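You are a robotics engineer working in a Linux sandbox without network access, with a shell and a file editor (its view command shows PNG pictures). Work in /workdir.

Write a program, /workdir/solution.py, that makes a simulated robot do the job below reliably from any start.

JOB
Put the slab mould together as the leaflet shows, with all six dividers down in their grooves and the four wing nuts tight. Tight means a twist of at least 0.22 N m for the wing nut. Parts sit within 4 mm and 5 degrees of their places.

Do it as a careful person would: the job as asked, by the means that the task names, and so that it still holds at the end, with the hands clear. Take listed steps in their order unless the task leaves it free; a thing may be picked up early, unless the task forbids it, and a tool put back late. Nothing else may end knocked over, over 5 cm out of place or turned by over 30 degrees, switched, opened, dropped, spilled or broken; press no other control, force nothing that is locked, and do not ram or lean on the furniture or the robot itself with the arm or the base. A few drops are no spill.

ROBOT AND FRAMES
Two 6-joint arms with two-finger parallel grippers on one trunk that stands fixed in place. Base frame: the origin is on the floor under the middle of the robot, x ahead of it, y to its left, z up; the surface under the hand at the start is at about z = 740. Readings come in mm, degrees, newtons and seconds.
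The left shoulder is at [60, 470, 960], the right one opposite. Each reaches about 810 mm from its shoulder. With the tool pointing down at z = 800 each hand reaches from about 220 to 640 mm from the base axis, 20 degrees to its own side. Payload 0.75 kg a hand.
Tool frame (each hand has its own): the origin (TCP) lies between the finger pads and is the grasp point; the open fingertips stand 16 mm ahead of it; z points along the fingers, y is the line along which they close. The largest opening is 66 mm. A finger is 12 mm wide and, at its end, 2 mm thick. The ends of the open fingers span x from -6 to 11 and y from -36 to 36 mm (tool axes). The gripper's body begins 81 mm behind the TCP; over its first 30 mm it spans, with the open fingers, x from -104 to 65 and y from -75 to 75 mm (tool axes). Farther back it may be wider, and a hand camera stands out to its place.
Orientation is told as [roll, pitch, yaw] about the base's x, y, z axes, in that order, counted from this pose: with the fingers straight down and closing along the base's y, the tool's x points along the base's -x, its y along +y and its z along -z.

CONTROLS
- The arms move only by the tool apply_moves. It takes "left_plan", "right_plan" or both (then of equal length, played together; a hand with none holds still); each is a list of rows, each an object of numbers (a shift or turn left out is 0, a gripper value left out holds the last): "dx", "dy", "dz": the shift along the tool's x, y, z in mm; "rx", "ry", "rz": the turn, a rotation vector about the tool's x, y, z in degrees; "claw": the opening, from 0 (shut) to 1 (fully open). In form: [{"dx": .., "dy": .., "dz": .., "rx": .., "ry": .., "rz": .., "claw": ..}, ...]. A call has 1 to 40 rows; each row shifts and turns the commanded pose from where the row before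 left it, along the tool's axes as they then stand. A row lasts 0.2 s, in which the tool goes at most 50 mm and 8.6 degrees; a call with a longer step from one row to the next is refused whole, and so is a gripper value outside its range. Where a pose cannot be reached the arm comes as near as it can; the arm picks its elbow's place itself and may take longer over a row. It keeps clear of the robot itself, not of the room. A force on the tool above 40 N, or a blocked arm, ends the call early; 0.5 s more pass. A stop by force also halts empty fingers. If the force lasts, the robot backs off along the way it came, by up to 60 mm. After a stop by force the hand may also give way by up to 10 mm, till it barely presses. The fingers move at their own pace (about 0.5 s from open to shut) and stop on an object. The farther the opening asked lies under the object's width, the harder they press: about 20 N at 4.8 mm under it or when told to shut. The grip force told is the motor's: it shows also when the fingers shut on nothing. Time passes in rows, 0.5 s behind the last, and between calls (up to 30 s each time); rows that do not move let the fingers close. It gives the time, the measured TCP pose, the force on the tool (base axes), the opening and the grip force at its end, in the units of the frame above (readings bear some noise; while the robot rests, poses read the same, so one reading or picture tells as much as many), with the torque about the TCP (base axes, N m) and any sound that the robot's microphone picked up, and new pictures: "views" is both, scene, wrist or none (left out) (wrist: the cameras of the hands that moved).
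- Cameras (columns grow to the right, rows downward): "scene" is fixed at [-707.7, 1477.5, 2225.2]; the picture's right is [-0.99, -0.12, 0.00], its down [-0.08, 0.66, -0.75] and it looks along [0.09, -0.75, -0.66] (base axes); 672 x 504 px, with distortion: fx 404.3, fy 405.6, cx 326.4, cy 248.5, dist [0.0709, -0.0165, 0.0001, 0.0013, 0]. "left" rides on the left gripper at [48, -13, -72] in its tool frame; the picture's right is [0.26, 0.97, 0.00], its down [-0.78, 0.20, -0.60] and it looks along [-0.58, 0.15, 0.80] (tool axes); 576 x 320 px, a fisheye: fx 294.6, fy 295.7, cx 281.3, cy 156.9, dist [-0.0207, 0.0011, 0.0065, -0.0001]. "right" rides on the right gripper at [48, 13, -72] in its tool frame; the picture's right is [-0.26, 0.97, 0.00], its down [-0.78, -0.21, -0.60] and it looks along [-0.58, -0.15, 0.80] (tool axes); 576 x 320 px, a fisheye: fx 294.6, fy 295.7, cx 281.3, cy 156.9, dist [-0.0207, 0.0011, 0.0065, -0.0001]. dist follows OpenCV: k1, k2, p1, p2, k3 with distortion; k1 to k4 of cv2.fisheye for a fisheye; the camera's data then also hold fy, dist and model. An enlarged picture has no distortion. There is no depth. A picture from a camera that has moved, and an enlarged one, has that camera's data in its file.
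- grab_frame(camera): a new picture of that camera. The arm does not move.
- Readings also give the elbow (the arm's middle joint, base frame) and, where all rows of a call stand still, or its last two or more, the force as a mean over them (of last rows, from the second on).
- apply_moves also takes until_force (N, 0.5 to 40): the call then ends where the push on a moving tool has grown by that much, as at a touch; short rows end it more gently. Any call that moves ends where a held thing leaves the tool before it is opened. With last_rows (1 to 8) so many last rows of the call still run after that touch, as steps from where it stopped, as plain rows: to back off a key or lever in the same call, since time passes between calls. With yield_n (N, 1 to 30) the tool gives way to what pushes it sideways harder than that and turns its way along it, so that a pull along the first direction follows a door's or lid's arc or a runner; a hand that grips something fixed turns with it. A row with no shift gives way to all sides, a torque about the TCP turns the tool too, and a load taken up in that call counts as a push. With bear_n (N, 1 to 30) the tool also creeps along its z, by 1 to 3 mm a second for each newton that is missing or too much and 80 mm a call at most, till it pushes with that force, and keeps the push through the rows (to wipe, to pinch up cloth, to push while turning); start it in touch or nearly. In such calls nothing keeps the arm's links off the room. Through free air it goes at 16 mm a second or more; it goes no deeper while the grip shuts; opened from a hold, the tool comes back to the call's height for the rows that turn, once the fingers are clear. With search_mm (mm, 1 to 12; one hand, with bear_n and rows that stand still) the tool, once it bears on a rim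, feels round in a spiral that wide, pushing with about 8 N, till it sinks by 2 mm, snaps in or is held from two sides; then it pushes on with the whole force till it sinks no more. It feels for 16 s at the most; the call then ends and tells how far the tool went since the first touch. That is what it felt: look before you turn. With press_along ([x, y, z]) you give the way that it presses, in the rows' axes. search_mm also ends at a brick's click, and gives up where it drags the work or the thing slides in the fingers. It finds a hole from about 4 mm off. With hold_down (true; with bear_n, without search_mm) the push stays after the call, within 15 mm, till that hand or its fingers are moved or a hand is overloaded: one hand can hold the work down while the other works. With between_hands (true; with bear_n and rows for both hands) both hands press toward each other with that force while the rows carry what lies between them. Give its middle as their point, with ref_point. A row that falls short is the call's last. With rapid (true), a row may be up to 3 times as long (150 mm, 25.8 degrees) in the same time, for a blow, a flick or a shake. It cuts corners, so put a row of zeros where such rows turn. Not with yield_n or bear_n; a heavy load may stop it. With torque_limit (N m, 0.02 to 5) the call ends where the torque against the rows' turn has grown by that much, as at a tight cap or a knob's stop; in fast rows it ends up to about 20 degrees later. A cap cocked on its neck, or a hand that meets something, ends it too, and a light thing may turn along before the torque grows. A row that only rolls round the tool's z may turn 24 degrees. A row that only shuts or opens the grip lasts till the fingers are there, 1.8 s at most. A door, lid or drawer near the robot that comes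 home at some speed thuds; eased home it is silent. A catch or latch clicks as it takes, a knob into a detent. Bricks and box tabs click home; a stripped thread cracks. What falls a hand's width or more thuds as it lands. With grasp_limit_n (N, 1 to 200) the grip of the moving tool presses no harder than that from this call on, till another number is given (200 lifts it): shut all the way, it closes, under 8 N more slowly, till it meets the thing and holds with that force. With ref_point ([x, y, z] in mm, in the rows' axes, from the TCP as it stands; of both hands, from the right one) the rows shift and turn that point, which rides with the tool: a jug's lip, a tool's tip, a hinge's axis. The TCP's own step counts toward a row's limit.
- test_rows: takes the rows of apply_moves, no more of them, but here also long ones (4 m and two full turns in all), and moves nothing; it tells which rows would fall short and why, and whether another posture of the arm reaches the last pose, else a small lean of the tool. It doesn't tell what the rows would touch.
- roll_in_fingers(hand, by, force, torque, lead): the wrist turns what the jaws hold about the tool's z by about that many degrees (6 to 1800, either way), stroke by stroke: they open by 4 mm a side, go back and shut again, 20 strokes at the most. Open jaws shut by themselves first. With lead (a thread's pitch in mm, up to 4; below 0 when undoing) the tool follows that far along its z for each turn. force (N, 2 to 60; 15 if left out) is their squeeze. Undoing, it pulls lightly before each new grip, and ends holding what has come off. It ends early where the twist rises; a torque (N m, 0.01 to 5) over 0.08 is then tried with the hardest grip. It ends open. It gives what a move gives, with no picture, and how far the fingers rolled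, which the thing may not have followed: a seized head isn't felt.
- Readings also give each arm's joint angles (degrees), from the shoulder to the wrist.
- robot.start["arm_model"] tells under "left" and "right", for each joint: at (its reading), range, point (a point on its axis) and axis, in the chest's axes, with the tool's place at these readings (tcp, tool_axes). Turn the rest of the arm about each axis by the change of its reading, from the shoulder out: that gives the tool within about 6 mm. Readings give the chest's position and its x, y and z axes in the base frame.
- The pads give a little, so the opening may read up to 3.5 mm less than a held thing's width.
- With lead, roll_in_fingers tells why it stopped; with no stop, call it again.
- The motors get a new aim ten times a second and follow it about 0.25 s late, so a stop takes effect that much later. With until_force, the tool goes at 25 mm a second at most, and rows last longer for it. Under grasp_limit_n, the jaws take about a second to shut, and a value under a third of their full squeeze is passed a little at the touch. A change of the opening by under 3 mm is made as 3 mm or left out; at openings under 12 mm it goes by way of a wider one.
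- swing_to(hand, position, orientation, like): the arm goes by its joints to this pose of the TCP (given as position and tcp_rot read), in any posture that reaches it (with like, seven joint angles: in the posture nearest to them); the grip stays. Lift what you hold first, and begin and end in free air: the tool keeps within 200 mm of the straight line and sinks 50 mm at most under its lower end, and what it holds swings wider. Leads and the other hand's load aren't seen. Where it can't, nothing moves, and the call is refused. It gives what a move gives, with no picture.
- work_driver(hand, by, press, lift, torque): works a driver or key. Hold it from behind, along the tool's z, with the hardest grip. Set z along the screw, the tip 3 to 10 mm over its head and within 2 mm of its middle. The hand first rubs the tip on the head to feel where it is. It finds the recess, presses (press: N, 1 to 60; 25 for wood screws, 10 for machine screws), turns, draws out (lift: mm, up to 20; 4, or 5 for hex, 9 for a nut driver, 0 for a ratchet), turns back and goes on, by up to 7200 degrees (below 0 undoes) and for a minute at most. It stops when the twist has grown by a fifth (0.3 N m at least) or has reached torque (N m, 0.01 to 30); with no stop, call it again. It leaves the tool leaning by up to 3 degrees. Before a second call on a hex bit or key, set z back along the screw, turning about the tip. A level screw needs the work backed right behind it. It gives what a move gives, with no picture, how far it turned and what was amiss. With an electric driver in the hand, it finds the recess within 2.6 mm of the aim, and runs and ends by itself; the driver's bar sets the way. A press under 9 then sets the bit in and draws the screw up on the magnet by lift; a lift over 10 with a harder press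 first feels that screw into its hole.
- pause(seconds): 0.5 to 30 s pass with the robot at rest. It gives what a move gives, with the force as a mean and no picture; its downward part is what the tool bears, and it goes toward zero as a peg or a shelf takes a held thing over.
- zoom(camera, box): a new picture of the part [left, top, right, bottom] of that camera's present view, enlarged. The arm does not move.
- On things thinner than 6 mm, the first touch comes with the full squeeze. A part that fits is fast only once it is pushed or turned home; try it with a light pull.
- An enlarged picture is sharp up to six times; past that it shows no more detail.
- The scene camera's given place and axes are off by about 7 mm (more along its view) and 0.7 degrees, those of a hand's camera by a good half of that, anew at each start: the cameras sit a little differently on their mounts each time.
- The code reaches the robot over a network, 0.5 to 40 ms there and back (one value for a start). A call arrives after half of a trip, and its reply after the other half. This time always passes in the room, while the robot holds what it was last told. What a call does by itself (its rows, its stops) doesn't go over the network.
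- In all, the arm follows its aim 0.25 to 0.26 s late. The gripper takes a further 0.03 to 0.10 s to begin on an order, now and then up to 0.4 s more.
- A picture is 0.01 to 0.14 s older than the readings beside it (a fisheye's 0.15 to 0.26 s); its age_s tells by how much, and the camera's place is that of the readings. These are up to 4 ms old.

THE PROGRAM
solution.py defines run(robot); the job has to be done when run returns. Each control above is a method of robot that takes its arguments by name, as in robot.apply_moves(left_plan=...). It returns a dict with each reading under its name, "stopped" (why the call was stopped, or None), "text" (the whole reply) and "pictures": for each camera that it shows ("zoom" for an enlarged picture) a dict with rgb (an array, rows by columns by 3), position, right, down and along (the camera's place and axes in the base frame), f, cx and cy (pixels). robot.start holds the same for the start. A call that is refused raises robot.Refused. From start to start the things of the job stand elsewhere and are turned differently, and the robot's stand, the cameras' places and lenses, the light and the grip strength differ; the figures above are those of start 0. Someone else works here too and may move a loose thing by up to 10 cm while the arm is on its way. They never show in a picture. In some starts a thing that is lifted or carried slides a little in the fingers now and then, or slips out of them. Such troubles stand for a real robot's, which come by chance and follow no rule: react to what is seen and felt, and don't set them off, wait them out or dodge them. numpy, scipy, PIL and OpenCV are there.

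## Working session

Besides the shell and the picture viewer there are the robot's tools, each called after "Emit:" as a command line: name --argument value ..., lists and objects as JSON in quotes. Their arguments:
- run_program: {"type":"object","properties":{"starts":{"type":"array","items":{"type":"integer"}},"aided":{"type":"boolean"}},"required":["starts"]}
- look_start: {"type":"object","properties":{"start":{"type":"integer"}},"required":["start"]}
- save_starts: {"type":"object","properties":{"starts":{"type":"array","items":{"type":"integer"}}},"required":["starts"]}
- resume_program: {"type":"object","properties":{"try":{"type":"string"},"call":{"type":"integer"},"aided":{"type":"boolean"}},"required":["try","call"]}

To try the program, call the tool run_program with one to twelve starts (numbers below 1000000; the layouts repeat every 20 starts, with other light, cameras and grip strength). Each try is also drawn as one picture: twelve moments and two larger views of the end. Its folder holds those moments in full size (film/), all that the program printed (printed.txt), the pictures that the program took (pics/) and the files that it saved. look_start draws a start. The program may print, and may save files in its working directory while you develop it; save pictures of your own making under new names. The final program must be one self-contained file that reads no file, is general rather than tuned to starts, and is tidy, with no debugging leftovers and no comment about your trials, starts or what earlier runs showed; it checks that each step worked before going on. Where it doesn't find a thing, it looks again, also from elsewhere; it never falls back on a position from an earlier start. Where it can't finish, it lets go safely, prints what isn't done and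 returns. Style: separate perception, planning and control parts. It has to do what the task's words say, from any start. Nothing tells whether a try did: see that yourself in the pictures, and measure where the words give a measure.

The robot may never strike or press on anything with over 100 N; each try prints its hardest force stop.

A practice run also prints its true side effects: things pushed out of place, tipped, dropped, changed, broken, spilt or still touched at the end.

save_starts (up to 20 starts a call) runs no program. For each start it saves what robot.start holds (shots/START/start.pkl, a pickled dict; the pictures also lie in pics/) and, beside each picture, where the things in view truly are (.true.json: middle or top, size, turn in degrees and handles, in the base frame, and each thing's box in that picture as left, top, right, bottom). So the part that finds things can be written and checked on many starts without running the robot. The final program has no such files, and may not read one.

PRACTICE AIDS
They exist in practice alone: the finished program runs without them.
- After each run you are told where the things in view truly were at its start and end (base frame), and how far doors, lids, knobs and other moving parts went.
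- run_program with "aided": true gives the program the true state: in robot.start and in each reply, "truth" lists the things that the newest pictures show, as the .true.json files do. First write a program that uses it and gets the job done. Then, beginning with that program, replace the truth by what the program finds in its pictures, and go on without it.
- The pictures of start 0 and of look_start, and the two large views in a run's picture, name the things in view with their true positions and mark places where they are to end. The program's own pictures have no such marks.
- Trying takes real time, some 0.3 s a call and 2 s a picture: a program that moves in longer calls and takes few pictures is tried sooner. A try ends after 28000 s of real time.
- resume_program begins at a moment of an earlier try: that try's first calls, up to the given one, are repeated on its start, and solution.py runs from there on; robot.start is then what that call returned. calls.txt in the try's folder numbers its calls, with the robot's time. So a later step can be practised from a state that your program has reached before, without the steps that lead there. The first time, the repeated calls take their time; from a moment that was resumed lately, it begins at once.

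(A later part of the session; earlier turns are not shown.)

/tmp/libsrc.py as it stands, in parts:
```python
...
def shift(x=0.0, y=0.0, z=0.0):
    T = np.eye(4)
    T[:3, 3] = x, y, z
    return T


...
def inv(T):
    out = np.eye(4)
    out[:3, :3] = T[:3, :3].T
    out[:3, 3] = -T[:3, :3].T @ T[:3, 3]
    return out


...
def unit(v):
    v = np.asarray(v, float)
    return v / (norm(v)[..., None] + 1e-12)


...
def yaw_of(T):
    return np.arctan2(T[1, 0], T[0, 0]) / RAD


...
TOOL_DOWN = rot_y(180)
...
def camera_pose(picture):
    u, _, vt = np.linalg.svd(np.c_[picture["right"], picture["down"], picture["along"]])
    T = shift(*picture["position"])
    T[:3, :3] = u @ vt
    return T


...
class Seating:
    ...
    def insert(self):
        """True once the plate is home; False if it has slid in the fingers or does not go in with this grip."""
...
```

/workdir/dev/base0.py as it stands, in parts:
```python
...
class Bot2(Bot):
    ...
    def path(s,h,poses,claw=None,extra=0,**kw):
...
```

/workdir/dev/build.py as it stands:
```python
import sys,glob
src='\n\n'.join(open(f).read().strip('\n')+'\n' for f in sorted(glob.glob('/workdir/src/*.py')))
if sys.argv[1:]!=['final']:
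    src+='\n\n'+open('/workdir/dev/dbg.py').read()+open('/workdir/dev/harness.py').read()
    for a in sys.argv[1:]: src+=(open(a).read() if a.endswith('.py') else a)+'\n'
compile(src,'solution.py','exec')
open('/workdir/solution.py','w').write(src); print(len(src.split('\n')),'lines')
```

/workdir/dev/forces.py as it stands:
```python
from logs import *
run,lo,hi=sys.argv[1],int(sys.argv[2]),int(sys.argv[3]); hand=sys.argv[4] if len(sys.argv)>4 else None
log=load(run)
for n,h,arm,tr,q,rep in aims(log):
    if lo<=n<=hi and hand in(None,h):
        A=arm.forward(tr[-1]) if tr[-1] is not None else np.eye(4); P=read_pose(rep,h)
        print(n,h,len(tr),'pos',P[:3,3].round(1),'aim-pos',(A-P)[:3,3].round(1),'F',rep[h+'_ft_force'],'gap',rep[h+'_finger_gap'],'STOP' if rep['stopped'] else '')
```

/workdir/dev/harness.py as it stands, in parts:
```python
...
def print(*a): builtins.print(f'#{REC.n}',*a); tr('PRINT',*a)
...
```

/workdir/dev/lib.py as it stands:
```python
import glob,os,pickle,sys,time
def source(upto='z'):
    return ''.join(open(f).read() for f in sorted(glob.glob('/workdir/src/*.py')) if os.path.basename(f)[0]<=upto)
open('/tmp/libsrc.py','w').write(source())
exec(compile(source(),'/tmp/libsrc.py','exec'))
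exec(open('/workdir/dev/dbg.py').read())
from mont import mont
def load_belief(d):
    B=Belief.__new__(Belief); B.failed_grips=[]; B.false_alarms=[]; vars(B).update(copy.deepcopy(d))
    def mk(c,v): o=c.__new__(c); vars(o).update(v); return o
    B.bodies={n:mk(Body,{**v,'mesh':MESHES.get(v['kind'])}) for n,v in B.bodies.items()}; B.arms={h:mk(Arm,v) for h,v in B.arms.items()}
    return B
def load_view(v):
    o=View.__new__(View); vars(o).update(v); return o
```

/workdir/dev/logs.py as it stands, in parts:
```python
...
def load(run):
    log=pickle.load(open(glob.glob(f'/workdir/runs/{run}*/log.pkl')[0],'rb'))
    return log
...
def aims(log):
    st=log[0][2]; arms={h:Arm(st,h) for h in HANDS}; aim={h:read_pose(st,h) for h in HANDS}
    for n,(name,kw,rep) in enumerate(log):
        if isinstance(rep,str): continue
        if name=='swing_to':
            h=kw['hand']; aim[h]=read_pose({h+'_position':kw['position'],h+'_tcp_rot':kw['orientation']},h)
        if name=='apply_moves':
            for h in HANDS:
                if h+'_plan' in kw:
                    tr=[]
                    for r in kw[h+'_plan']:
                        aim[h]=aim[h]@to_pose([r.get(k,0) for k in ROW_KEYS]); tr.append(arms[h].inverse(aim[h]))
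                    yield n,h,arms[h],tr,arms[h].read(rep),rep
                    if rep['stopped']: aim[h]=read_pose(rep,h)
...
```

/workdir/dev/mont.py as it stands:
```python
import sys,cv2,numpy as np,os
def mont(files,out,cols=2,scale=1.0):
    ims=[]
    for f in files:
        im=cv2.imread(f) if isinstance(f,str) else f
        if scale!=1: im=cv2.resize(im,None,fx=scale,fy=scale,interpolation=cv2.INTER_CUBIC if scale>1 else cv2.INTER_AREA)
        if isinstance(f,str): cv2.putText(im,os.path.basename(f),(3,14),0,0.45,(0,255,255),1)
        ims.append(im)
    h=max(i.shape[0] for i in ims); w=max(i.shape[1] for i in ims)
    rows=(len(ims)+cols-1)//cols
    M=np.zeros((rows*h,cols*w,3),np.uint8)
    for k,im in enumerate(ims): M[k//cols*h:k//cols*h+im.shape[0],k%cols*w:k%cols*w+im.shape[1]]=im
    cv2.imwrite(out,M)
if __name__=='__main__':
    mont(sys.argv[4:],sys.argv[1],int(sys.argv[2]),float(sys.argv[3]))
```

View /tmp/m1.jpg

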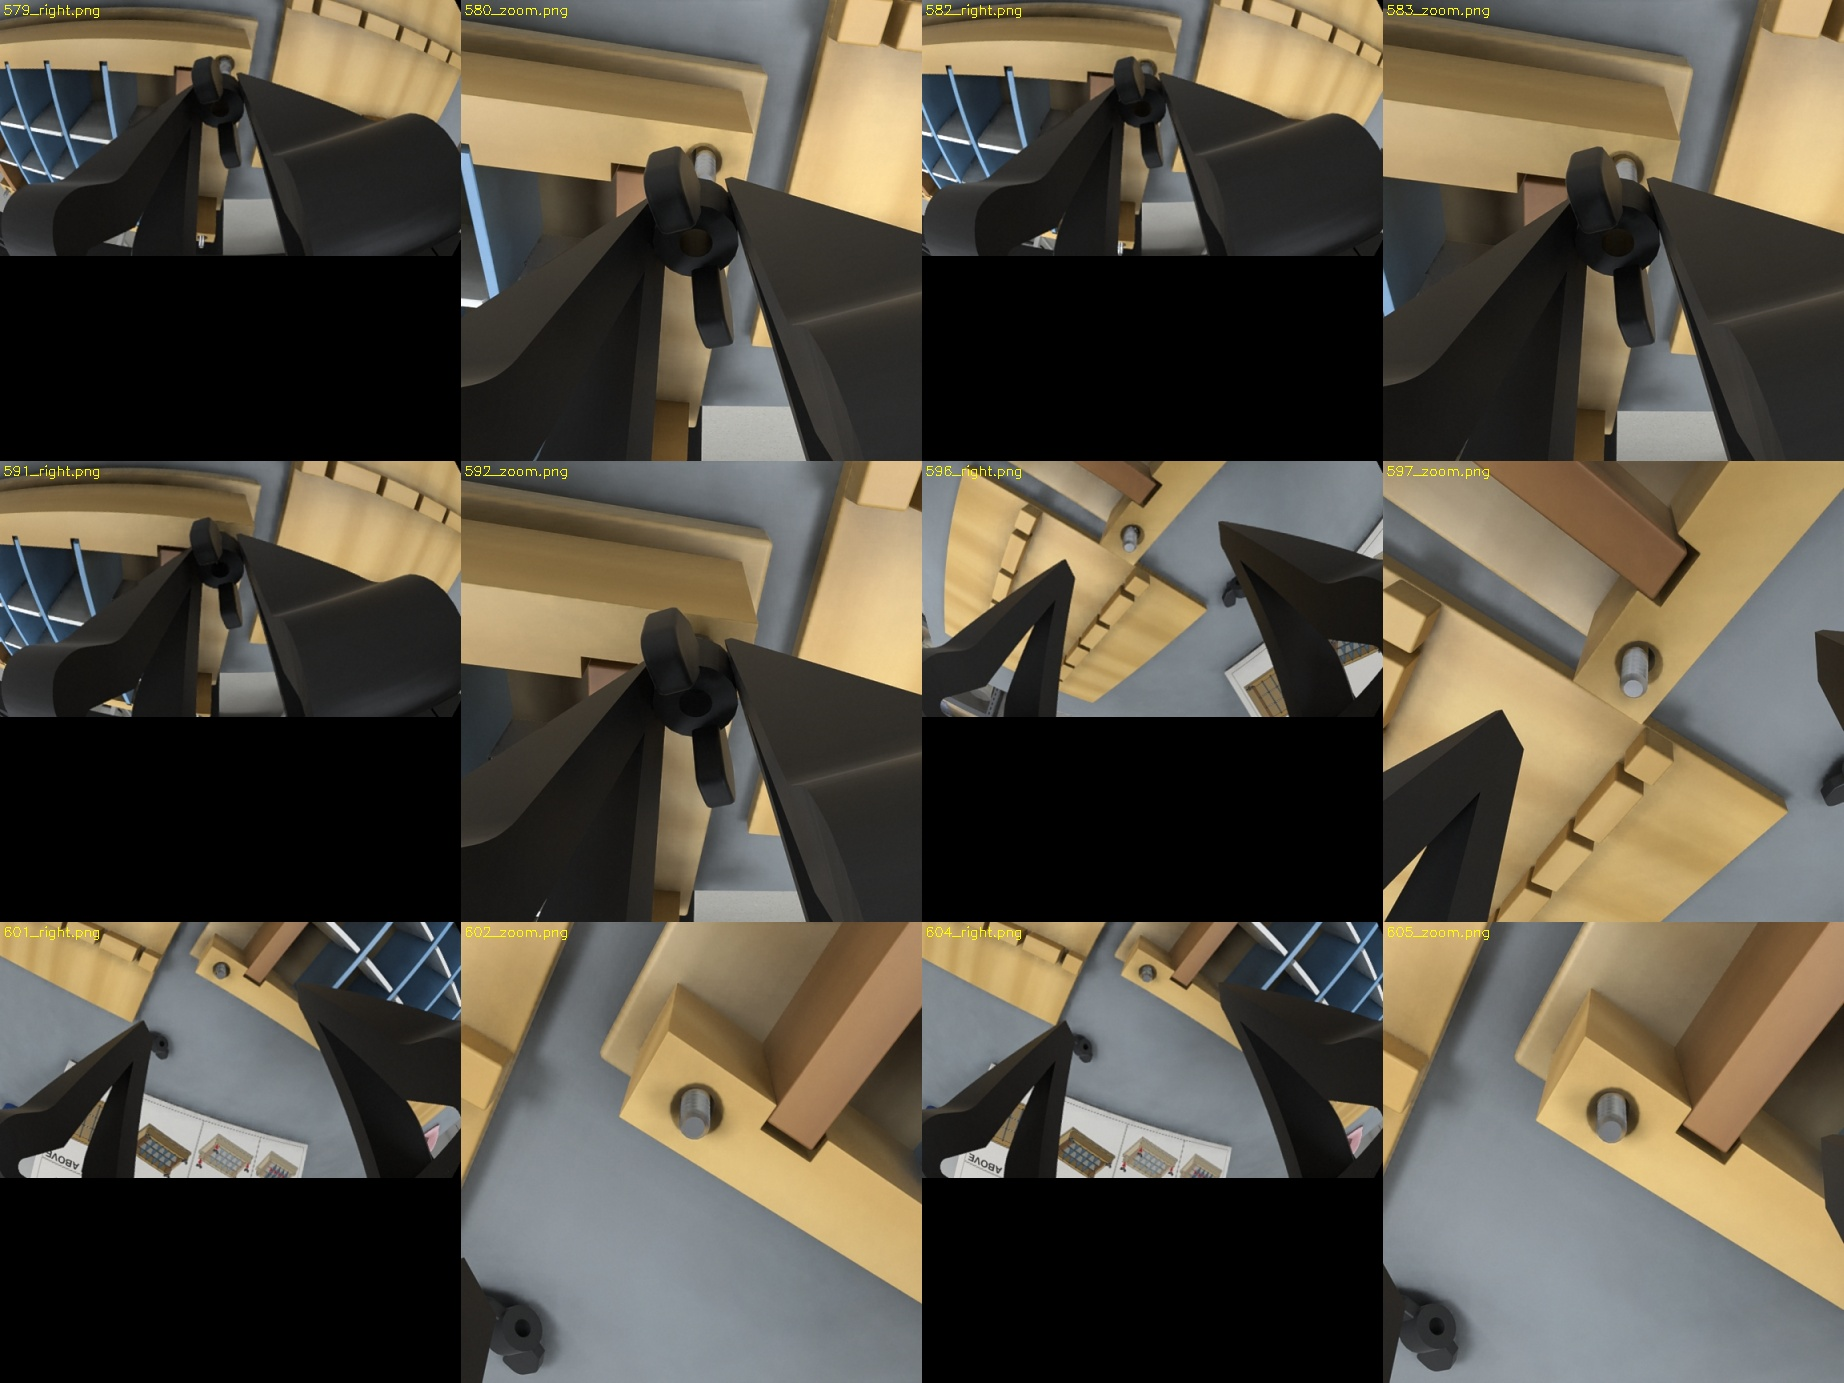

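View /tmp/m2.jpg

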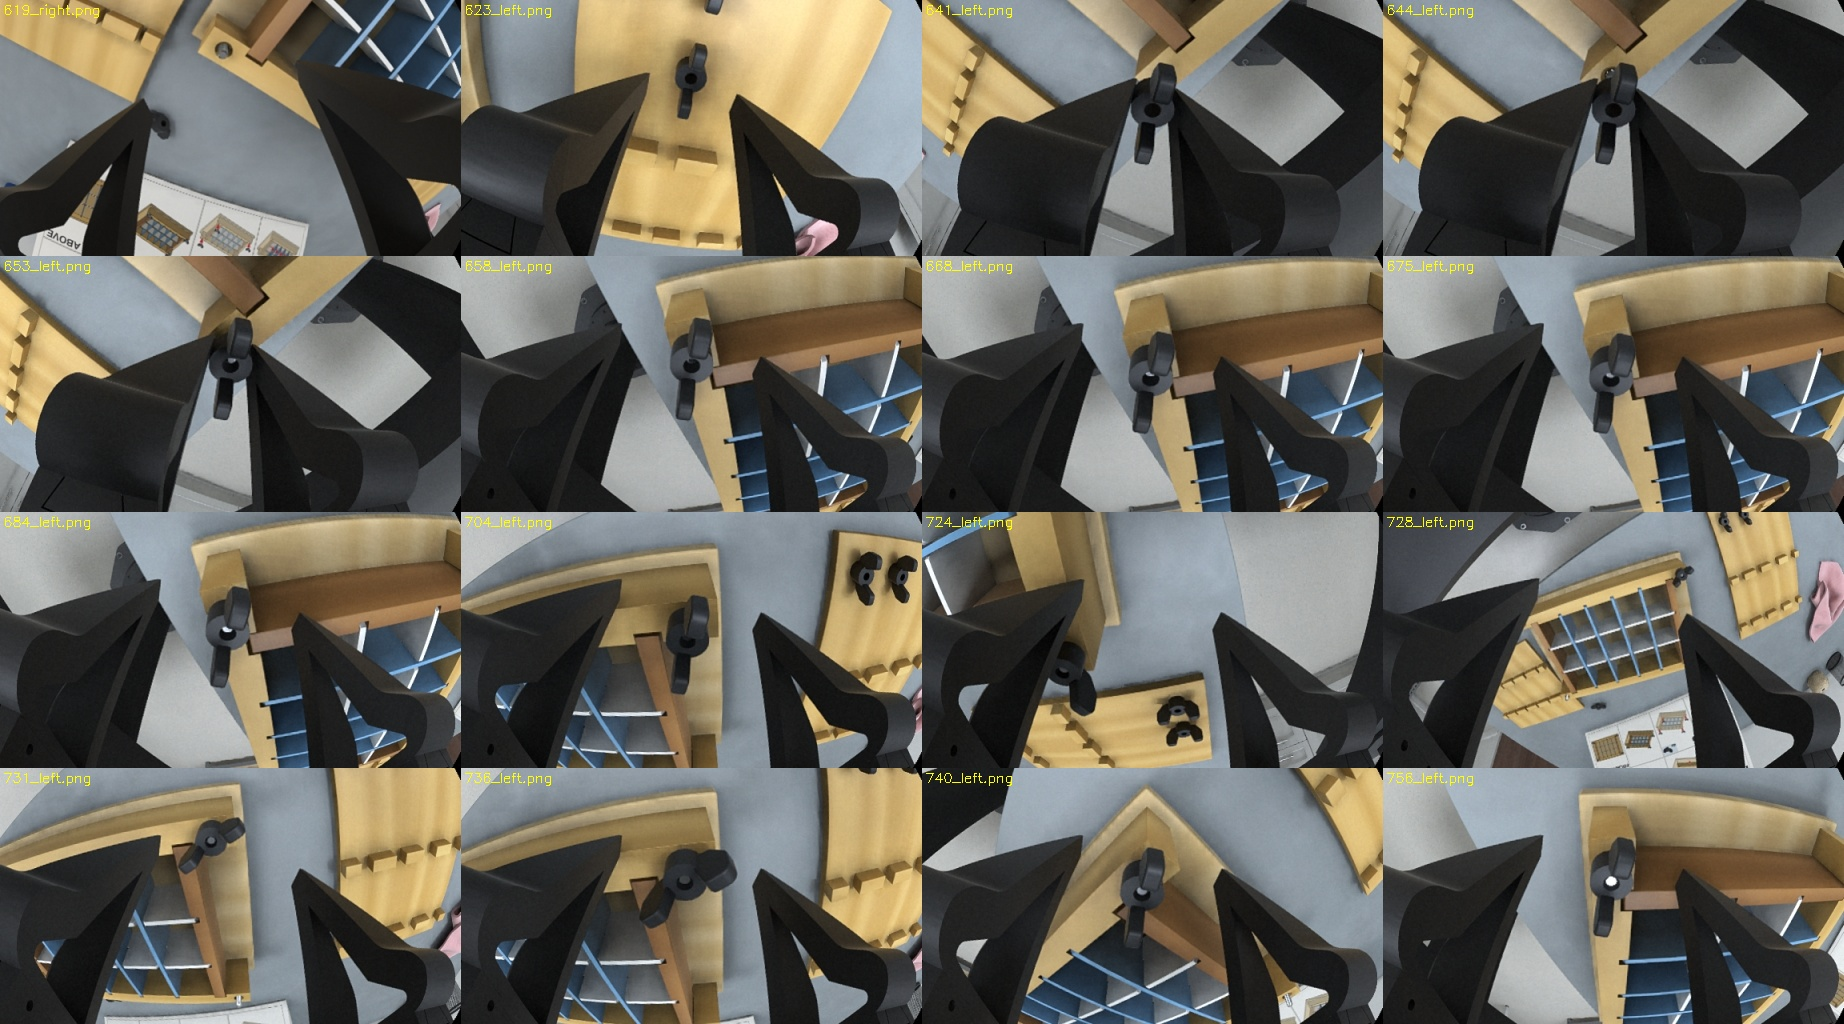

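```bash
cd /workdir; python3 - <<'E'
import json,numpy as np,sys
sys.path.insert(0,'dev')
from lib import *
for n in '579_right 582_right 591_right 596_right 601_right 641_left 644_left 653_left 658_left 668_left 675_left 684_left 704_left 724_left 731_left 736_left 740_left 756_left 763_left 783_left'.split():
    p=json.load(open(f'runs/036_start315/pics/{n}.json')); h=n.split('_')[1]; p0=json.load(open(f'runs/036_start315/pics/000_{h}.json'))
    s=1 if h=='left' else -1
    M=shift(48,-13*s,-72); M[:3,:3]=np.c_[unit((0.26*s,0.97,0)),unit((-0.78,0.205*s,-0.6)),unit((-0.58,0.15*s,0.8))]
    T=camera_pose(p)@np.linalg.inv(M); print(n,T[:3,3].round(1),T[:3,2].round(3),round(yaw_of(T@TOOL_DOWN)))
E
sed -n 600,672p runs/036_start315/calls.txt | tr '\n' ';' | sed 's/apply_moves/m/g'; python3 dev/build.py VERBOSE=True
```

```text
579_right [505.8 -85.7 862.9] [ 0.01  0.05 -1.  ] -170
582_right [503.1 -85.6 846.3] [-0.02  0.04 -1.  ] -170
591_right [503.7 -87.  835.2] [-0.01  0.04 -1.  ] -170
596_right [509.2 -86.2 845.2] [ 0.01  0.07 -1.  ] -50
601_right [504.4 -86.7 886.5] [-0.    0.04 -1.  ] 35
641_left [361.3 216.5 856.9] [ 0.02  0.05 -1.  ] 113
644_left [353.4 216.6 841.5] [ 0.01  0.04 -1.  ] 113
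653_left [353.4 217.2 831.1] [ 0.01  0.03 -1.  ] 113
658_left [353.5 213.7 830.6] [-0.01  0.06 -1.  ] -126
668_left [357.  215.7 825.5] [-0.02  0.04 -1.  ] -126
675_left [358.1 216.1 825.9] [-0.01  0.04 -1.  ] -126
684_left [359.2 214.9 825.2] [-0.01  0.04 -1.  ] -126
704_left [354.2 217.  825. ] [-0.03  0.05 -1.  ] -29
724_left [355.6 214.5 820.9] [-0.03  0.04 -1.  ] 54
731_left [403.4 226.9 865.5] [-0.02  0.05 -1.  ] -36
736_left [401.7 219.6 824.7] [-0.    0.04 -1.  ] -37
740_left [401.6 222.1 823.2] [-0.01  0.05 -1.  ] -76
756_left [406.6 218.7 826.2] [ 0.    0.04 -1.  ] -122
763_left [407.8 215.  826.5] [-0.01  0.03 -1.  ] -121
783_left [415.6 219.1 824.5] [-0.    0.03 -1.  ] -167
600 880.2 s m;601 880.2 s grab_frame;602 880.4 s zoom;603 888.6 s m;604 889.4 s m;605 891.1 s m;606 891.1 s grab_frame;607 891.4 s zoom;608 892.5 s m;609 893.4 s m;610 894.4 s m;611 895.3 s m;612 898.6 s m;613 902.7 s m;614 904.3 s m;615 904.3 s grab_frame;616 904.6 s zoom;617 905.7 s m;618 906.6 s m;619 909.9 s m;620 913.7 s m;621 914.8 s m;622 914.8 s grab_frame;623 915.1 s zoom;624 916.2 s m;625 917.2 s m;626 918.1 s m;627 919.1 s m;628 922.2 s m;629 925.9 s m;630 927.0 s m;631 927.0 s grab_frame;632 927.4 s zoom;633 928.5 s m;634 929.4 s m;635 932.7 s m;636 934.0 s m;637 935.4 s m;638 936.7 s m;639 938.0 s m;640 939.3 s m;641 940.7 s m;642 942.0 s m;643 943.3 s m;644 944.6 s m;645 946.0 s m;646 947.3 s m;647 948.6 s m;648 949.9 s m;649 951.7 s m;650 951.7 s grab_frame;651 952.0 s zoom;652 953.1 s m;653 954.1 s m;654 955.0 s m;655 956.7 s m;656 958.8 s m;657 960.2 s m;658 961.1 s m;659 964.4 s m;660 967.4 s m;661 969.1 s m;662 972.4 s m;663 977.0 s m;664 978.3 s m;665 979.2 s m;666 980.1 s m;667 981.1 s m;668 984.1 s m;669 985.9 s m;670 985.9 s grab_frame;671 988.8 s m;672 993.0 s m;3367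 lines
```

Emit:
run_program --starts '[315]'

```text
start 315: the program ran to its end; ended at 1685 s after 1157 calls; force stops 1, the hardest at 40 N; side effects: none; picture: runs/037_start315/film.png
truly, at the start (base frame, mm): slab mould base middle [524.0, 61.0, 780.0], turned 91.0 degrees; mould side middle [516.0, 464.0, 775.0], turned -7.0 degrees; mould end middle [559.0, 362.0, 775.0], turned -7.0 degrees; long divider middle [488.0, -148.0, 775.0], turned -6.0 degrees; mould side middle [510.0, 414.0, 775.0], turned -7.0 degrees; mould end middle [553.0, 318.0, 775.0], turned -7.0 degrees; long divider middle [484.0, -188.0, 775.0], turned -6.0 degrees; short divider middle [480.0, -228.0, 775.0], turned -6.0 degrees; short divider middle [476.0, -267.0, 775.0], turned -6.0 degrees; short divider middle [472.0, -307.0, 775.0], turned -6.0 degrees; short divider middle [468.0, -347.0, 775.0], turned -6.0 degrees; wing nut middle [437.0, 379.0, 762.0], turned -7.0 degrees; wing nut middle [431.0, 332.0, 762.0], turned -7.0 degrees; wing nut middle [380.0, 386.0, 762.0], turned -7.0 degrees; wing nut middle [375.0, 339.0, 762.0], turned -7.0 degrees; divider holder middle [478.0, -248.0, 752.0], turned -96.0 degrees
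truly, at the end (base frame, mm): slab mould base middle [474.0, 61.0, 780.0], turned 69.0 degrees; mould side middle [564.0, 27.0, 783.0], turned 69.0 degrees; mould end middle [519.0, 172.0, 783.0], turned 159.0 degrees; long divider middle [502.0, 51.0, 783.0], turned 69.0 degrees; mould side middle [386.0, 96.0, 783.0], turned -111.0 degrees; mould end middle [432.0, -50.0, 783.0], turned -21.0 degrees; long divider middle [448.0, 71.0, 783.0], turned -111.0 degrees; short divider middle [450.0, -4.0, 783.0], turned 159.0 degrees; short divider middle [467.0, 39.0, 783.0], turned -21.0 degrees; short divider middle [484.0, 82.0, 783.0], turned 159.0 degrees; short divider middle [501.0, 125.0, 783.0], turned 159.0 degrees; wing nut middle [513.0, -103.0, 820.0], turned -31.0 degrees; wing nut middle [436.0, 225.0, 820.0], turned 70.0 degrees; wing nut middle [422.0, 477.0, 762.0], turned 1.0 degrees; wing nut middle [335.0, -34.0, 820.0], turned 3.0 degrees; wall holder middle [508.0, 397.0, 752.0], turned -97.0 degrees
#726 wing nut 2: the base is not where it was
#744 wing nut 2: the base is not where it was
#969 wing nut 4: the nut #3 is not where it was
#987 wing nut 4: a place is out of the left hand's reach
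#1010 wing nut 4: a place is out of the left hand's reach
#1032 wing nut 4: a place is out of the left hand's reach
#1055 wing nut 4: a place is out of the left hand's reach
#1082 wing nut 4: a place is out of the left hand's reach
#1108 wing nut 4: a place is out of the left hand's reach
#1135 wing nut 4: a place is out of the left hand's reach
#1157 Not done: wing nut 4
s/037_start315 calls 1157 pics 377 real 2290 cpu 131 done 19
```

```bash
cd /workdir; grep -v "   fit" runs/037_start315/trace.txt | grep -E "mounts|front|hauled|placing" | cut -c1-250; grep -v "   fit" runs/037_start315/trace.txt | awk -F'[# ]' '$2>=525 && $2<=790' | cut -c1-190
```

```text
#5 mounts [ 48.1 -10.6 -65.8] [ 44.1  13.4 -64.3]
#39 front 298.5 back 657.1649527742638 ('base', array([528.6,  52.4])) ('wall holder', array([520. , 387.5])) ('divider holder', array([ 476.9, -254.8]))
#67 hauled to [425.  48.  84.] at [421.  50.] 84.3 {'left': ((139.0, 95.0), np.float64(-81.4419013268178), 0), 'right': ((-139.0, 95.0), np.float64(90.59702624594865), 0)}
#67 CHECKPOINT  ['placing the base'] t 116.5
#527 sight True nut #0 [313.8 -29.4 848.4] tilt 0 yaw 95 roll -0  in tool [ 1.2 -0.   4. ] gap 15.9
#530 sight True nut #0 [504.7 -96.3 852.8] tilt 2 yaw -165 roll -2  in tool [ 1. -0.  4.] gap 15.9
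#530 on stud [ 3.  -0.2 32.9] lag [0. 0. 0.]
#533 sight True nut #0 [501.4 -96.8 838.7] tilt 0 yaw -165 roll 0  in tool [ 1.  -0.   4.1] gap 15.9
#533 on stud [-0.6 -0.8 18.8] lag [0. 0. 0.]
#538 shiver lag [0.3 3.4 4.3]
#539 shiver lag [-0.8  3.8  5.2]
#540 shiver lag [-0.8  3.7  0.2]
#543 sight True nut #0 [502.3 -95.5 828.9] tilt 1 yaw -165 roll 1  in tool [1.2 0.  3.9] gap 15.9
#543 on stud [0.1 0.3 9. ] lag [-0.3  0.5  5.2]
#547 sight True nut #0 [502.6 -98.4 837.8] tilt 1 yaw -165 roll -1  in tool [ 1. -0.  4.] gap 15.9
#547 on stud [ 0.8 -2.5 17.9] lag [0. 0. 0.]
#552 shiver lag [2.6 3.1 6.8]
#553 shiver lag [0.7 2.4 5.8]
#554 shiver lag [2.1 0.3 5.1]
#555 shiver lag [1.3 0.6 7.6]
#556 shiver lag [1.7 2.9 5.3]
#557 shiver lag [1.4 2.  2.3]
#560 sight True nut #0 [502.7 -95.1 832.1] tilt 1 yaw -165 roll -0  in tool [1.1 0.  3.8] gap 15.9
#560 on stud [ 0.8  0.7 12.2] lag [0.  0.8 7.6]
#564 sight True nut #0 [502.2 -93.9 841.7] tilt 1 yaw -165 roll -1  in tool [ 0.9 -0.   3.9] gap 15.9
#564 on stud [ 0.5  1.9 21.8] lag [0. 0. 0.]
#567 shiver lag [ 0.4 -1.4 -0.4]
#570 sight True nut #0 [502.  -96.3 826.1] tilt 0 yaw -165 roll -0  in tool [1.  0.1 3.8] gap 15.9
#570 on stud [ 0.1 -0.6  6.2] lag [ 0.  -0.5  2. ]
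#575 sight h 6.2 turn -85 off [ 0.2 -3.6 21.2] nut #0 [502.2 -95.9 826.1] tilt 0 yaw -44 roll -0 
#577 regrip True 96 gap 15.9 [ 0.6  2.1 22.1]
#578 stroke False 0.11 -84 gap 15.9 [ 1.5  1.  21.8]
#582 regrip True 96 gap 15.9 [-0.6 -0.3 25.3]
#583 stroke False 0.12 -84 gap 15.9 [-2.9 -0.2 25.2]
#589 regrip True 96 gap 15.9 [ 1.1  0.3 26.6]
#590 stroke False 0.12 -84 gap 15.9 [ 0.3  1.3 26.1]
#596 regrip True 96 gap 15.9 [ 1.6 -1.2 21.8]
#597 stroke False 0.11 -84 gap 15.9 [-1.1  1.4 21.4]
#600 sight h 4.2 turn -85 off [-0.9  0.6 22. ] nut #0 [503.  -95.6 824.1] tilt 0 yaw -42 roll -0 
#601 regrip True 97 gap 15.9 [ 1.  -0.3 22.6]
#602 stroke False 0.11 -84 gap 15.9 [-1.2  1.7 21.8]
#604 regrip True 96 gap 15.9 [ 0.6 -0.6 20.4]
#605 stroke False 0.13 -84 gap 15.9 [-1.7  1.6 19.9]
#607 regrip True 95 gap 15.9 [ 0.9 -0.1 21.1]
#608 stroke False 0.08 -84 gap 15.9 [-0.9  1.6 20.7]
#610 regrip True 96 gap 15.9 [-0.1 -0.2 20.4]
#611 stroke False 0.12 -84 gap 15.9 [-0.4  0.5 19.8]
#614 sight h 2.3 turn -84 off [-0.7 -0.7 17.2] nut #0 [503.2 -95.6 822.2] tilt 0 yaw -41 roll 0 
#619 regrip False 99 gap 5.0 [ 2.   2.1 29.2]
#622 sight h 2.0 turn 98 off [ 1.5  1.3 30.9] nut #0 [505.  -94.8 821.9] tilt 0 yaw -35 roll -0 
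#624 regrip True 105 gap 15.9 [ 0.   0.1 20. ]
#625 stroke False 0.08 -84 gap 15.9 [ 1.  -0.7 19.6]
#628 regrip True 96 gap 15.9 [-1.1  0.4 20.4]
#629 stroke False 0.09 -84 gap 15.9 [-1.2 -3.1 20.2]
#632 regrip True 96 gap 15.9 [ 1.4 -2.  23.6]
#633 !! apply_moves: ['stopped in row 10 (right hand): the torque grew by the amount asked; the commanded pose is now the measured one']
#633 stroke True -0.31 -57 gap 14.8 [ 0.7 -0.6 23.1]
#640 tighten True 0.58 -83 gap 15.2 [ 0.4 -0.7 23.1]
#644 sight h 0.9 turn -85 off [ 2.4  5.3 66.9] nut #0 [505.2 -94.7 820.8] tilt 0 yaw -15 roll -0 
#644 down [-0.  -0.1  0.9] nut #0 [505.2 -94.7 820.8] tilt 0 yaw -15 roll -0 
#644 CHECKPOINT  ['wing nut 1'] t 985.5
#644 == take left nut #1 hub askew 0 lean 0
#647 sight True nut #1 [438.2 329.1 761.7] tilt 0 yaw 172 roll 0  in tool [-7.5  5.3 44.9] gap 38.0
#650 stayed 2.4 [3.6, -1.4, -0.3]
#651 sight True nut #1 [437.8 329.  761.8] tilt 0 yaw 173 roll 0  in tool [2.6 0.6 8.7] gap 38.0
#655 stayed 3.9 [3.2, -0.1, 1.9]
#658 sight False nut #1 [436.1 327.8 786.7] tilt 1 yaw -8 roll -1  in tool [-1.3  0.   8.7] gap 15.9
#659 sight True nut #1 [435.1 329.6 788.3] tilt 2 yaw -8 roll -2  in tool [-0.8  2.5  8.5] gap 15.9
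#662 sight True nut #1 [344.6 199.7 851.9] tilt 1 yaw 111 roll 1  in tool [-0.7  2.4  8.3] gap 15.9
#662 on stud [ 5.6  1.2 32. ] lag [0. 0. 0.]
#665 sight True nut #1 [338.8 195.8 839.9] tilt 1 yaw 112 roll -1  in tool [-0.8  2.4  8.4] gap 15.9
#665 on stud [-0.5 -2.6 20. ] lag [0. 0. 0.]
#670 shiver lag [1.1 0.7 4.5]
#671 shiver lag [2.  0.8 5.8]
#672 shiver lag [3.  0.5 5.8]
#673 shiver lag [2.5 0.2 5.8]
#674 shiver lag [ 2.3 -0.4  5.7]
#675 shiver lag [ 2.1 -1.1  5.7]
#677 sight True nut #1 [339.9 196.4 833.8] tilt 1 yaw 112 roll -1  in tool [-0.7  2.4  8.2] gap 15.9
#677 on stud [ 0.8 -1.7 13.9] lag [ 2.1 -1.1  5.7]
#681 sight True nut #1 [336.9 199.6 834.9] tilt 0 yaw 111 roll 0  in tool [-0.7  2.4  8.3] gap 15.9
#681 on stud [-2.6  1.7 15. ] lag [0. 0. 0.]
#685 shiver lag [-1.3 -0.2  1. ]
#688 sight True nut #1 [338.7 197.3 827.8] tilt 1 yaw 113 roll -0  in tool [-0.8  2.3  8.2] gap 15.9
#688 on stud [-0.8 -0.4  7.9] lag [-1.2  0.2  3. ]
#693 sight h 6.3 turn -85 off [-1.   2.3 26.7] nut #1 [339.7 195.6 826.2] tilt 0 yaw -126 roll -0 
#697 regrip True 99 gap 15.9 [ 0.4  0.6 25.2]
#698 stroke False 0.1 -84 gap 15.9 [ 3.2  3.8 24.9]
#701 sight h 5.8 turn -84 off [-0.1  3.9 25.7] nut #1 [342.1 195.  825.7] tilt 0 yaw -127 roll -0 
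#704 regrip True 97 gap 15.9 [-0.2  1.5 23. ]
#705 stroke False 0.05 -84 gap 15.9 [ 2.3  4.2 22.7]
#708 sight h 5.3 turn -84 off [ 0.8  2.2 23.1] nut #1 [343.9 194.9 825.2] tilt 0 yaw -128 roll -0 
#712 regrip True 97 gap 15.8 [ 0.2  0.5 22.1]
#713 stroke False 0.14 -83 gap 15.6 [ 3.9  4.7 21.4]
#716 sight h 5.0 turn -84 off [ 0.1  0.8 22. ] nut #1 [346.9 194.6 824.9] tilt 0 yaw -124 roll 0 
#717 regrip True 100 gap 15.4 [-1.4  0.6 21.9]
#718 stroke False 0.16 -83 gap 15.3 [ 3.   5.9 21.9]
#721 sight h 4.4 turn -85 off [-1.3  0.5 21.7] nut #1 [348.2 194.4 824.3] tilt 0 yaw -127 roll -0 
#724 regrip False 98 gap 0.0 [-3.9  2.2 18.9]
#726 PRINT wing nut 2: the base is not where it was
#726 CHECKPOINT trouble ['wing nut 1'] t 1105.2
#729 found base [449.  58.] 77
#732 sight h 4.7 turn 0 off [ 2.1  4.7 66.8] nut #1 [385.5 209.5 824.6] tilt 0 yaw -132 roll 0 
#739 sight h 4.5 turn 0 off [-0.6  0.2 23.9] nut #1 [385.  209.  824.4] tilt 0 yaw -132 roll 0 
#742 regrip False 85 gap 0.0 [-1.3 -0.7 18.1]
#744 PRINT wing nut 2: the base is not where it was
#744 CHECKPOINT trouble ['wing nut 1'] t 1127.6
#747 found base [474.  61.] 69
#750 sight h 4.7 turn 0 off [-0.8  5.2 66.1] nut #1 [433.8 220.8 824.6] tilt 0 yaw -140 roll 0 
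#757 sight h 4.4 turn 0 off [-1.4  0.9 23.5] nut #1 [434.2 220.7 824.3] tilt 0 yaw -140 roll 0 
#759 regrip True 73 gap 15.9 [-1.4  0.4 22.5]
#760 stroke False 0.13 -85 gap 15.9 [-4.  -2.7 22.1]
#763 sight h 3.8 turn -85 off [-2.5  0.8 22. ] nut #1 [433.8 218.5 823.7] tilt 0 yaw -118 roll -0 
#767 regrip True 96 gap 15.9 [-1.8  1.2 21.3]
#768 stroke False 0.23 -84 gap 15.9 [-0.4  4.2 21.2]
#771 sight h 3.4 turn -84 off [-0.5  4.4 21.5] nut #1 [434.2 218.6 823.3] tilt 0 yaw -116 roll -0 
#776 regrip True 97 gap 15.9 [ 1.7  0.3 24.1]
#777 stroke False 0.13 -84 gap 15.9 [ 2.4  2.  23.7]
#780 sight h 2.9 turn -85 off [-0.4  2.8 25.3] nut #1 [437.9 217.5 822.8] tilt 0 yaw -117 roll -0 
#785 !! apply_moves: ['stopped in row 10 (left hand): the force on the tool passed its limit at 40 N (the readings are from after the stop); the commanded pose is now the measured one']
#785 regrip True 96 gap 15.1 [-1.4 -1.1 21.8]
#786 stroke False 0.14 -84 gap 15.0 [ 2.8  7.  21.4]
#789 sight h 2.3 turn -84 off [ 0.3  7.2 21.5] nut #1 [440.  217.3 822.2] tilt 0 yaw -115 roll -0 
```

```bash
cd /workdir; R=runs/037_start315; ls $R | grep -E "^o000" | tr '\n' ' '; python3 dev/mont.py /tmp/m1.jpg 3 0.75 $R/o0004_0.jpg $R/o0004_1.jpg $R/o0005_1.jpg $R/o0659_0.jpg $R/o0720_0.jpg $R/o0721_0.jpg $R/o0738_0.jpg $R/o0739_0.jpg $R/o0542_0.jpg; cd dev; python3 forces.py 037_start315 709 726 left; python3 forces.py 037_start315 733 744 left;  python3 forces.py 037_start315 781 787 left
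```

```text
o0004_0.jpg o0004_1.jpg o0005_0.jpg o0005_1.jpg o0007_0.jpg o0009_0.jpg 709 left 2 pos [339.3 203.  825.8] aim-pos [ 4.1 -8.9  5. ] F [-3.2, 2.4, 0.2] gap 61.7 
710 left 2 pos [340.4 204.6 825.2] aim-pos [ 7.6 -7.   5.3] F [-2.7, 3.5, 0.9] gap 61.7 
711 left 2 pos [341.9 204.4 825.5] aim-pos [ 7.  -8.1  5.9] F [-3.1, 3.5, -0.2] gap 61.7 
712 left 10 pos [342.5 204.9 825.2] aim-pos [ 6.4 -8.6  6.2] F [-4.9, 3.0, 3.3] gap 15.8 
713 left 10 pos [345.5 208.6 824.5] aim-pos [  3.4 -12.3   6.9] F [-0.3, 3.0, -0.7] gap 15.6 
714 left 2 pos [344.5 204.  824.5] aim-pos [ 4.4 -7.7  6.9] F [-1.5, 1.1, 0.3] gap 62.5 
717 left 11 pos [343.5 204.2 824.5] aim-pos [ 5.4 -7.9  6.9] F [-2.4, 3.0, 0.4] gap 15.4 
718 left 10 pos [347.3 209.1 824.5] aim-pos [  1.6 -12.8   6.9] F [0.8, 3.2, 1.0] gap 15.3 
719 left 2 pos [344.4 203.2 824.4] aim-pos [ 4.5 -6.9  7. ] F [0.3, -0.1, -0.1] gap 62.4 
722 left 2 pos [344.2 203.  825.6] aim-pos [ 5.8 -6.4  5.4] F [-4.2, 2.9, 0.6] gap 62.4 
723 left 2 pos [344.7 202.3 824.2] aim-pos [ 3.2 -2.7  2.9] F [1.2, -1.7, 2.8] gap 62.4 
724 left 10 pos [342.2 205.5 821.9] aim-pos [ 5.7 -5.9  5.2] F [-2.5, 2.7, 1.0] gap 0.0 
725 left 2 pos [338.7 206.5 821.6] aim-pos [ 9.2 -6.9  5.5] F [-4.4, 2.6, 1.8] gap 61.2 
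733 left 3 pos [385.  219.  851.1] aim-pos [ 0.7 -5.   2.6] F [2.1, 0.0, 1.5] gap 62.0 
734 left 5 pos [383.5 220.4 825.7] aim-pos [ 3.4 -4.6  2.3] F [0.5, -0.2, 2.3] gap 62.0 
735 left 2 pos [385.1 220.7 824.6] aim-pos [ 5.2 -6.6 11.8] F [4.2, -3.4, -2.3] gap 62.0 
736 left 2 pos [384.4 219.6 826.1] aim-pos [ 9.3 -8.2 14.8] F [-0.9, 0.2, -3.5] gap 62.0 
737 left 2 pos [384.6 219.5 826.4] aim-pos [ 9.1 -8.1 14.5] F [0.2, -0.4, -2.4] gap 62.0 
740 left 2 pos [384.8 219.4 826.2] aim-pos [ 5.4 -9.4  4.6] F [-3.4, 3.3, 1.4] gap 62.0 
741 left 2 pos [384.2 219.1 823.5] aim-pos [ 4.  -4.6  2.5] F [0.1, 0.5, 1.7] gap 62.0 
742 left 6 pos [384.1 218.8 821. ] aim-pos [ 4.1 -4.3  5. ] F [0.4, -0.9, 1.3] gap 0.0 
743 left 2 pos [381.9 220.1 820.6] aim-pos [ 6.3 -5.6  5.4] F [-2.1, 0.0, 2.9] gap 61.4 
781 left 2 pos [430.3 223.6 822.9] aim-pos [ 6.  -8.4  6.9] F [-4.5, 3.3, 1.4] gap 61.7 
782 left 2 pos [432.4 225.8 823. ] aim-pos [ 9.4 -5.8  8.3] F [-3.5, 2.2, 0.1] gap 61.7 
783 left 2 pos [434.9 224.3 826.3] aim-pos [ 8.3 -5.3  7.8] F [-3.9, 1.1, 0.4] gap 61.7 
784 left 2 pos [434.5 224.4 824.7] aim-pos [ 4.2 -2.7  6.4] F [1.8, -1.7, -0.3] gap 61.7 
785 left 10 pos [432.9 224.8 824.8] aim-pos [ 5.8 -3.1  6.3] F [-1.8, 0.7, 0.0] gap 15.1 STOP
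786 left 10 pos [436.5 232.2 824.4] aim-pos [-3.6 -7.4  0.4] F [1.1, 2.2, -2.7] gap 15.0 
787 left 2 pos [436.  232.1 824.3] aim-pos [-3.1 -7.3  0.5] F [-2.5, 1.1, -0.1] gap 61.9 
```

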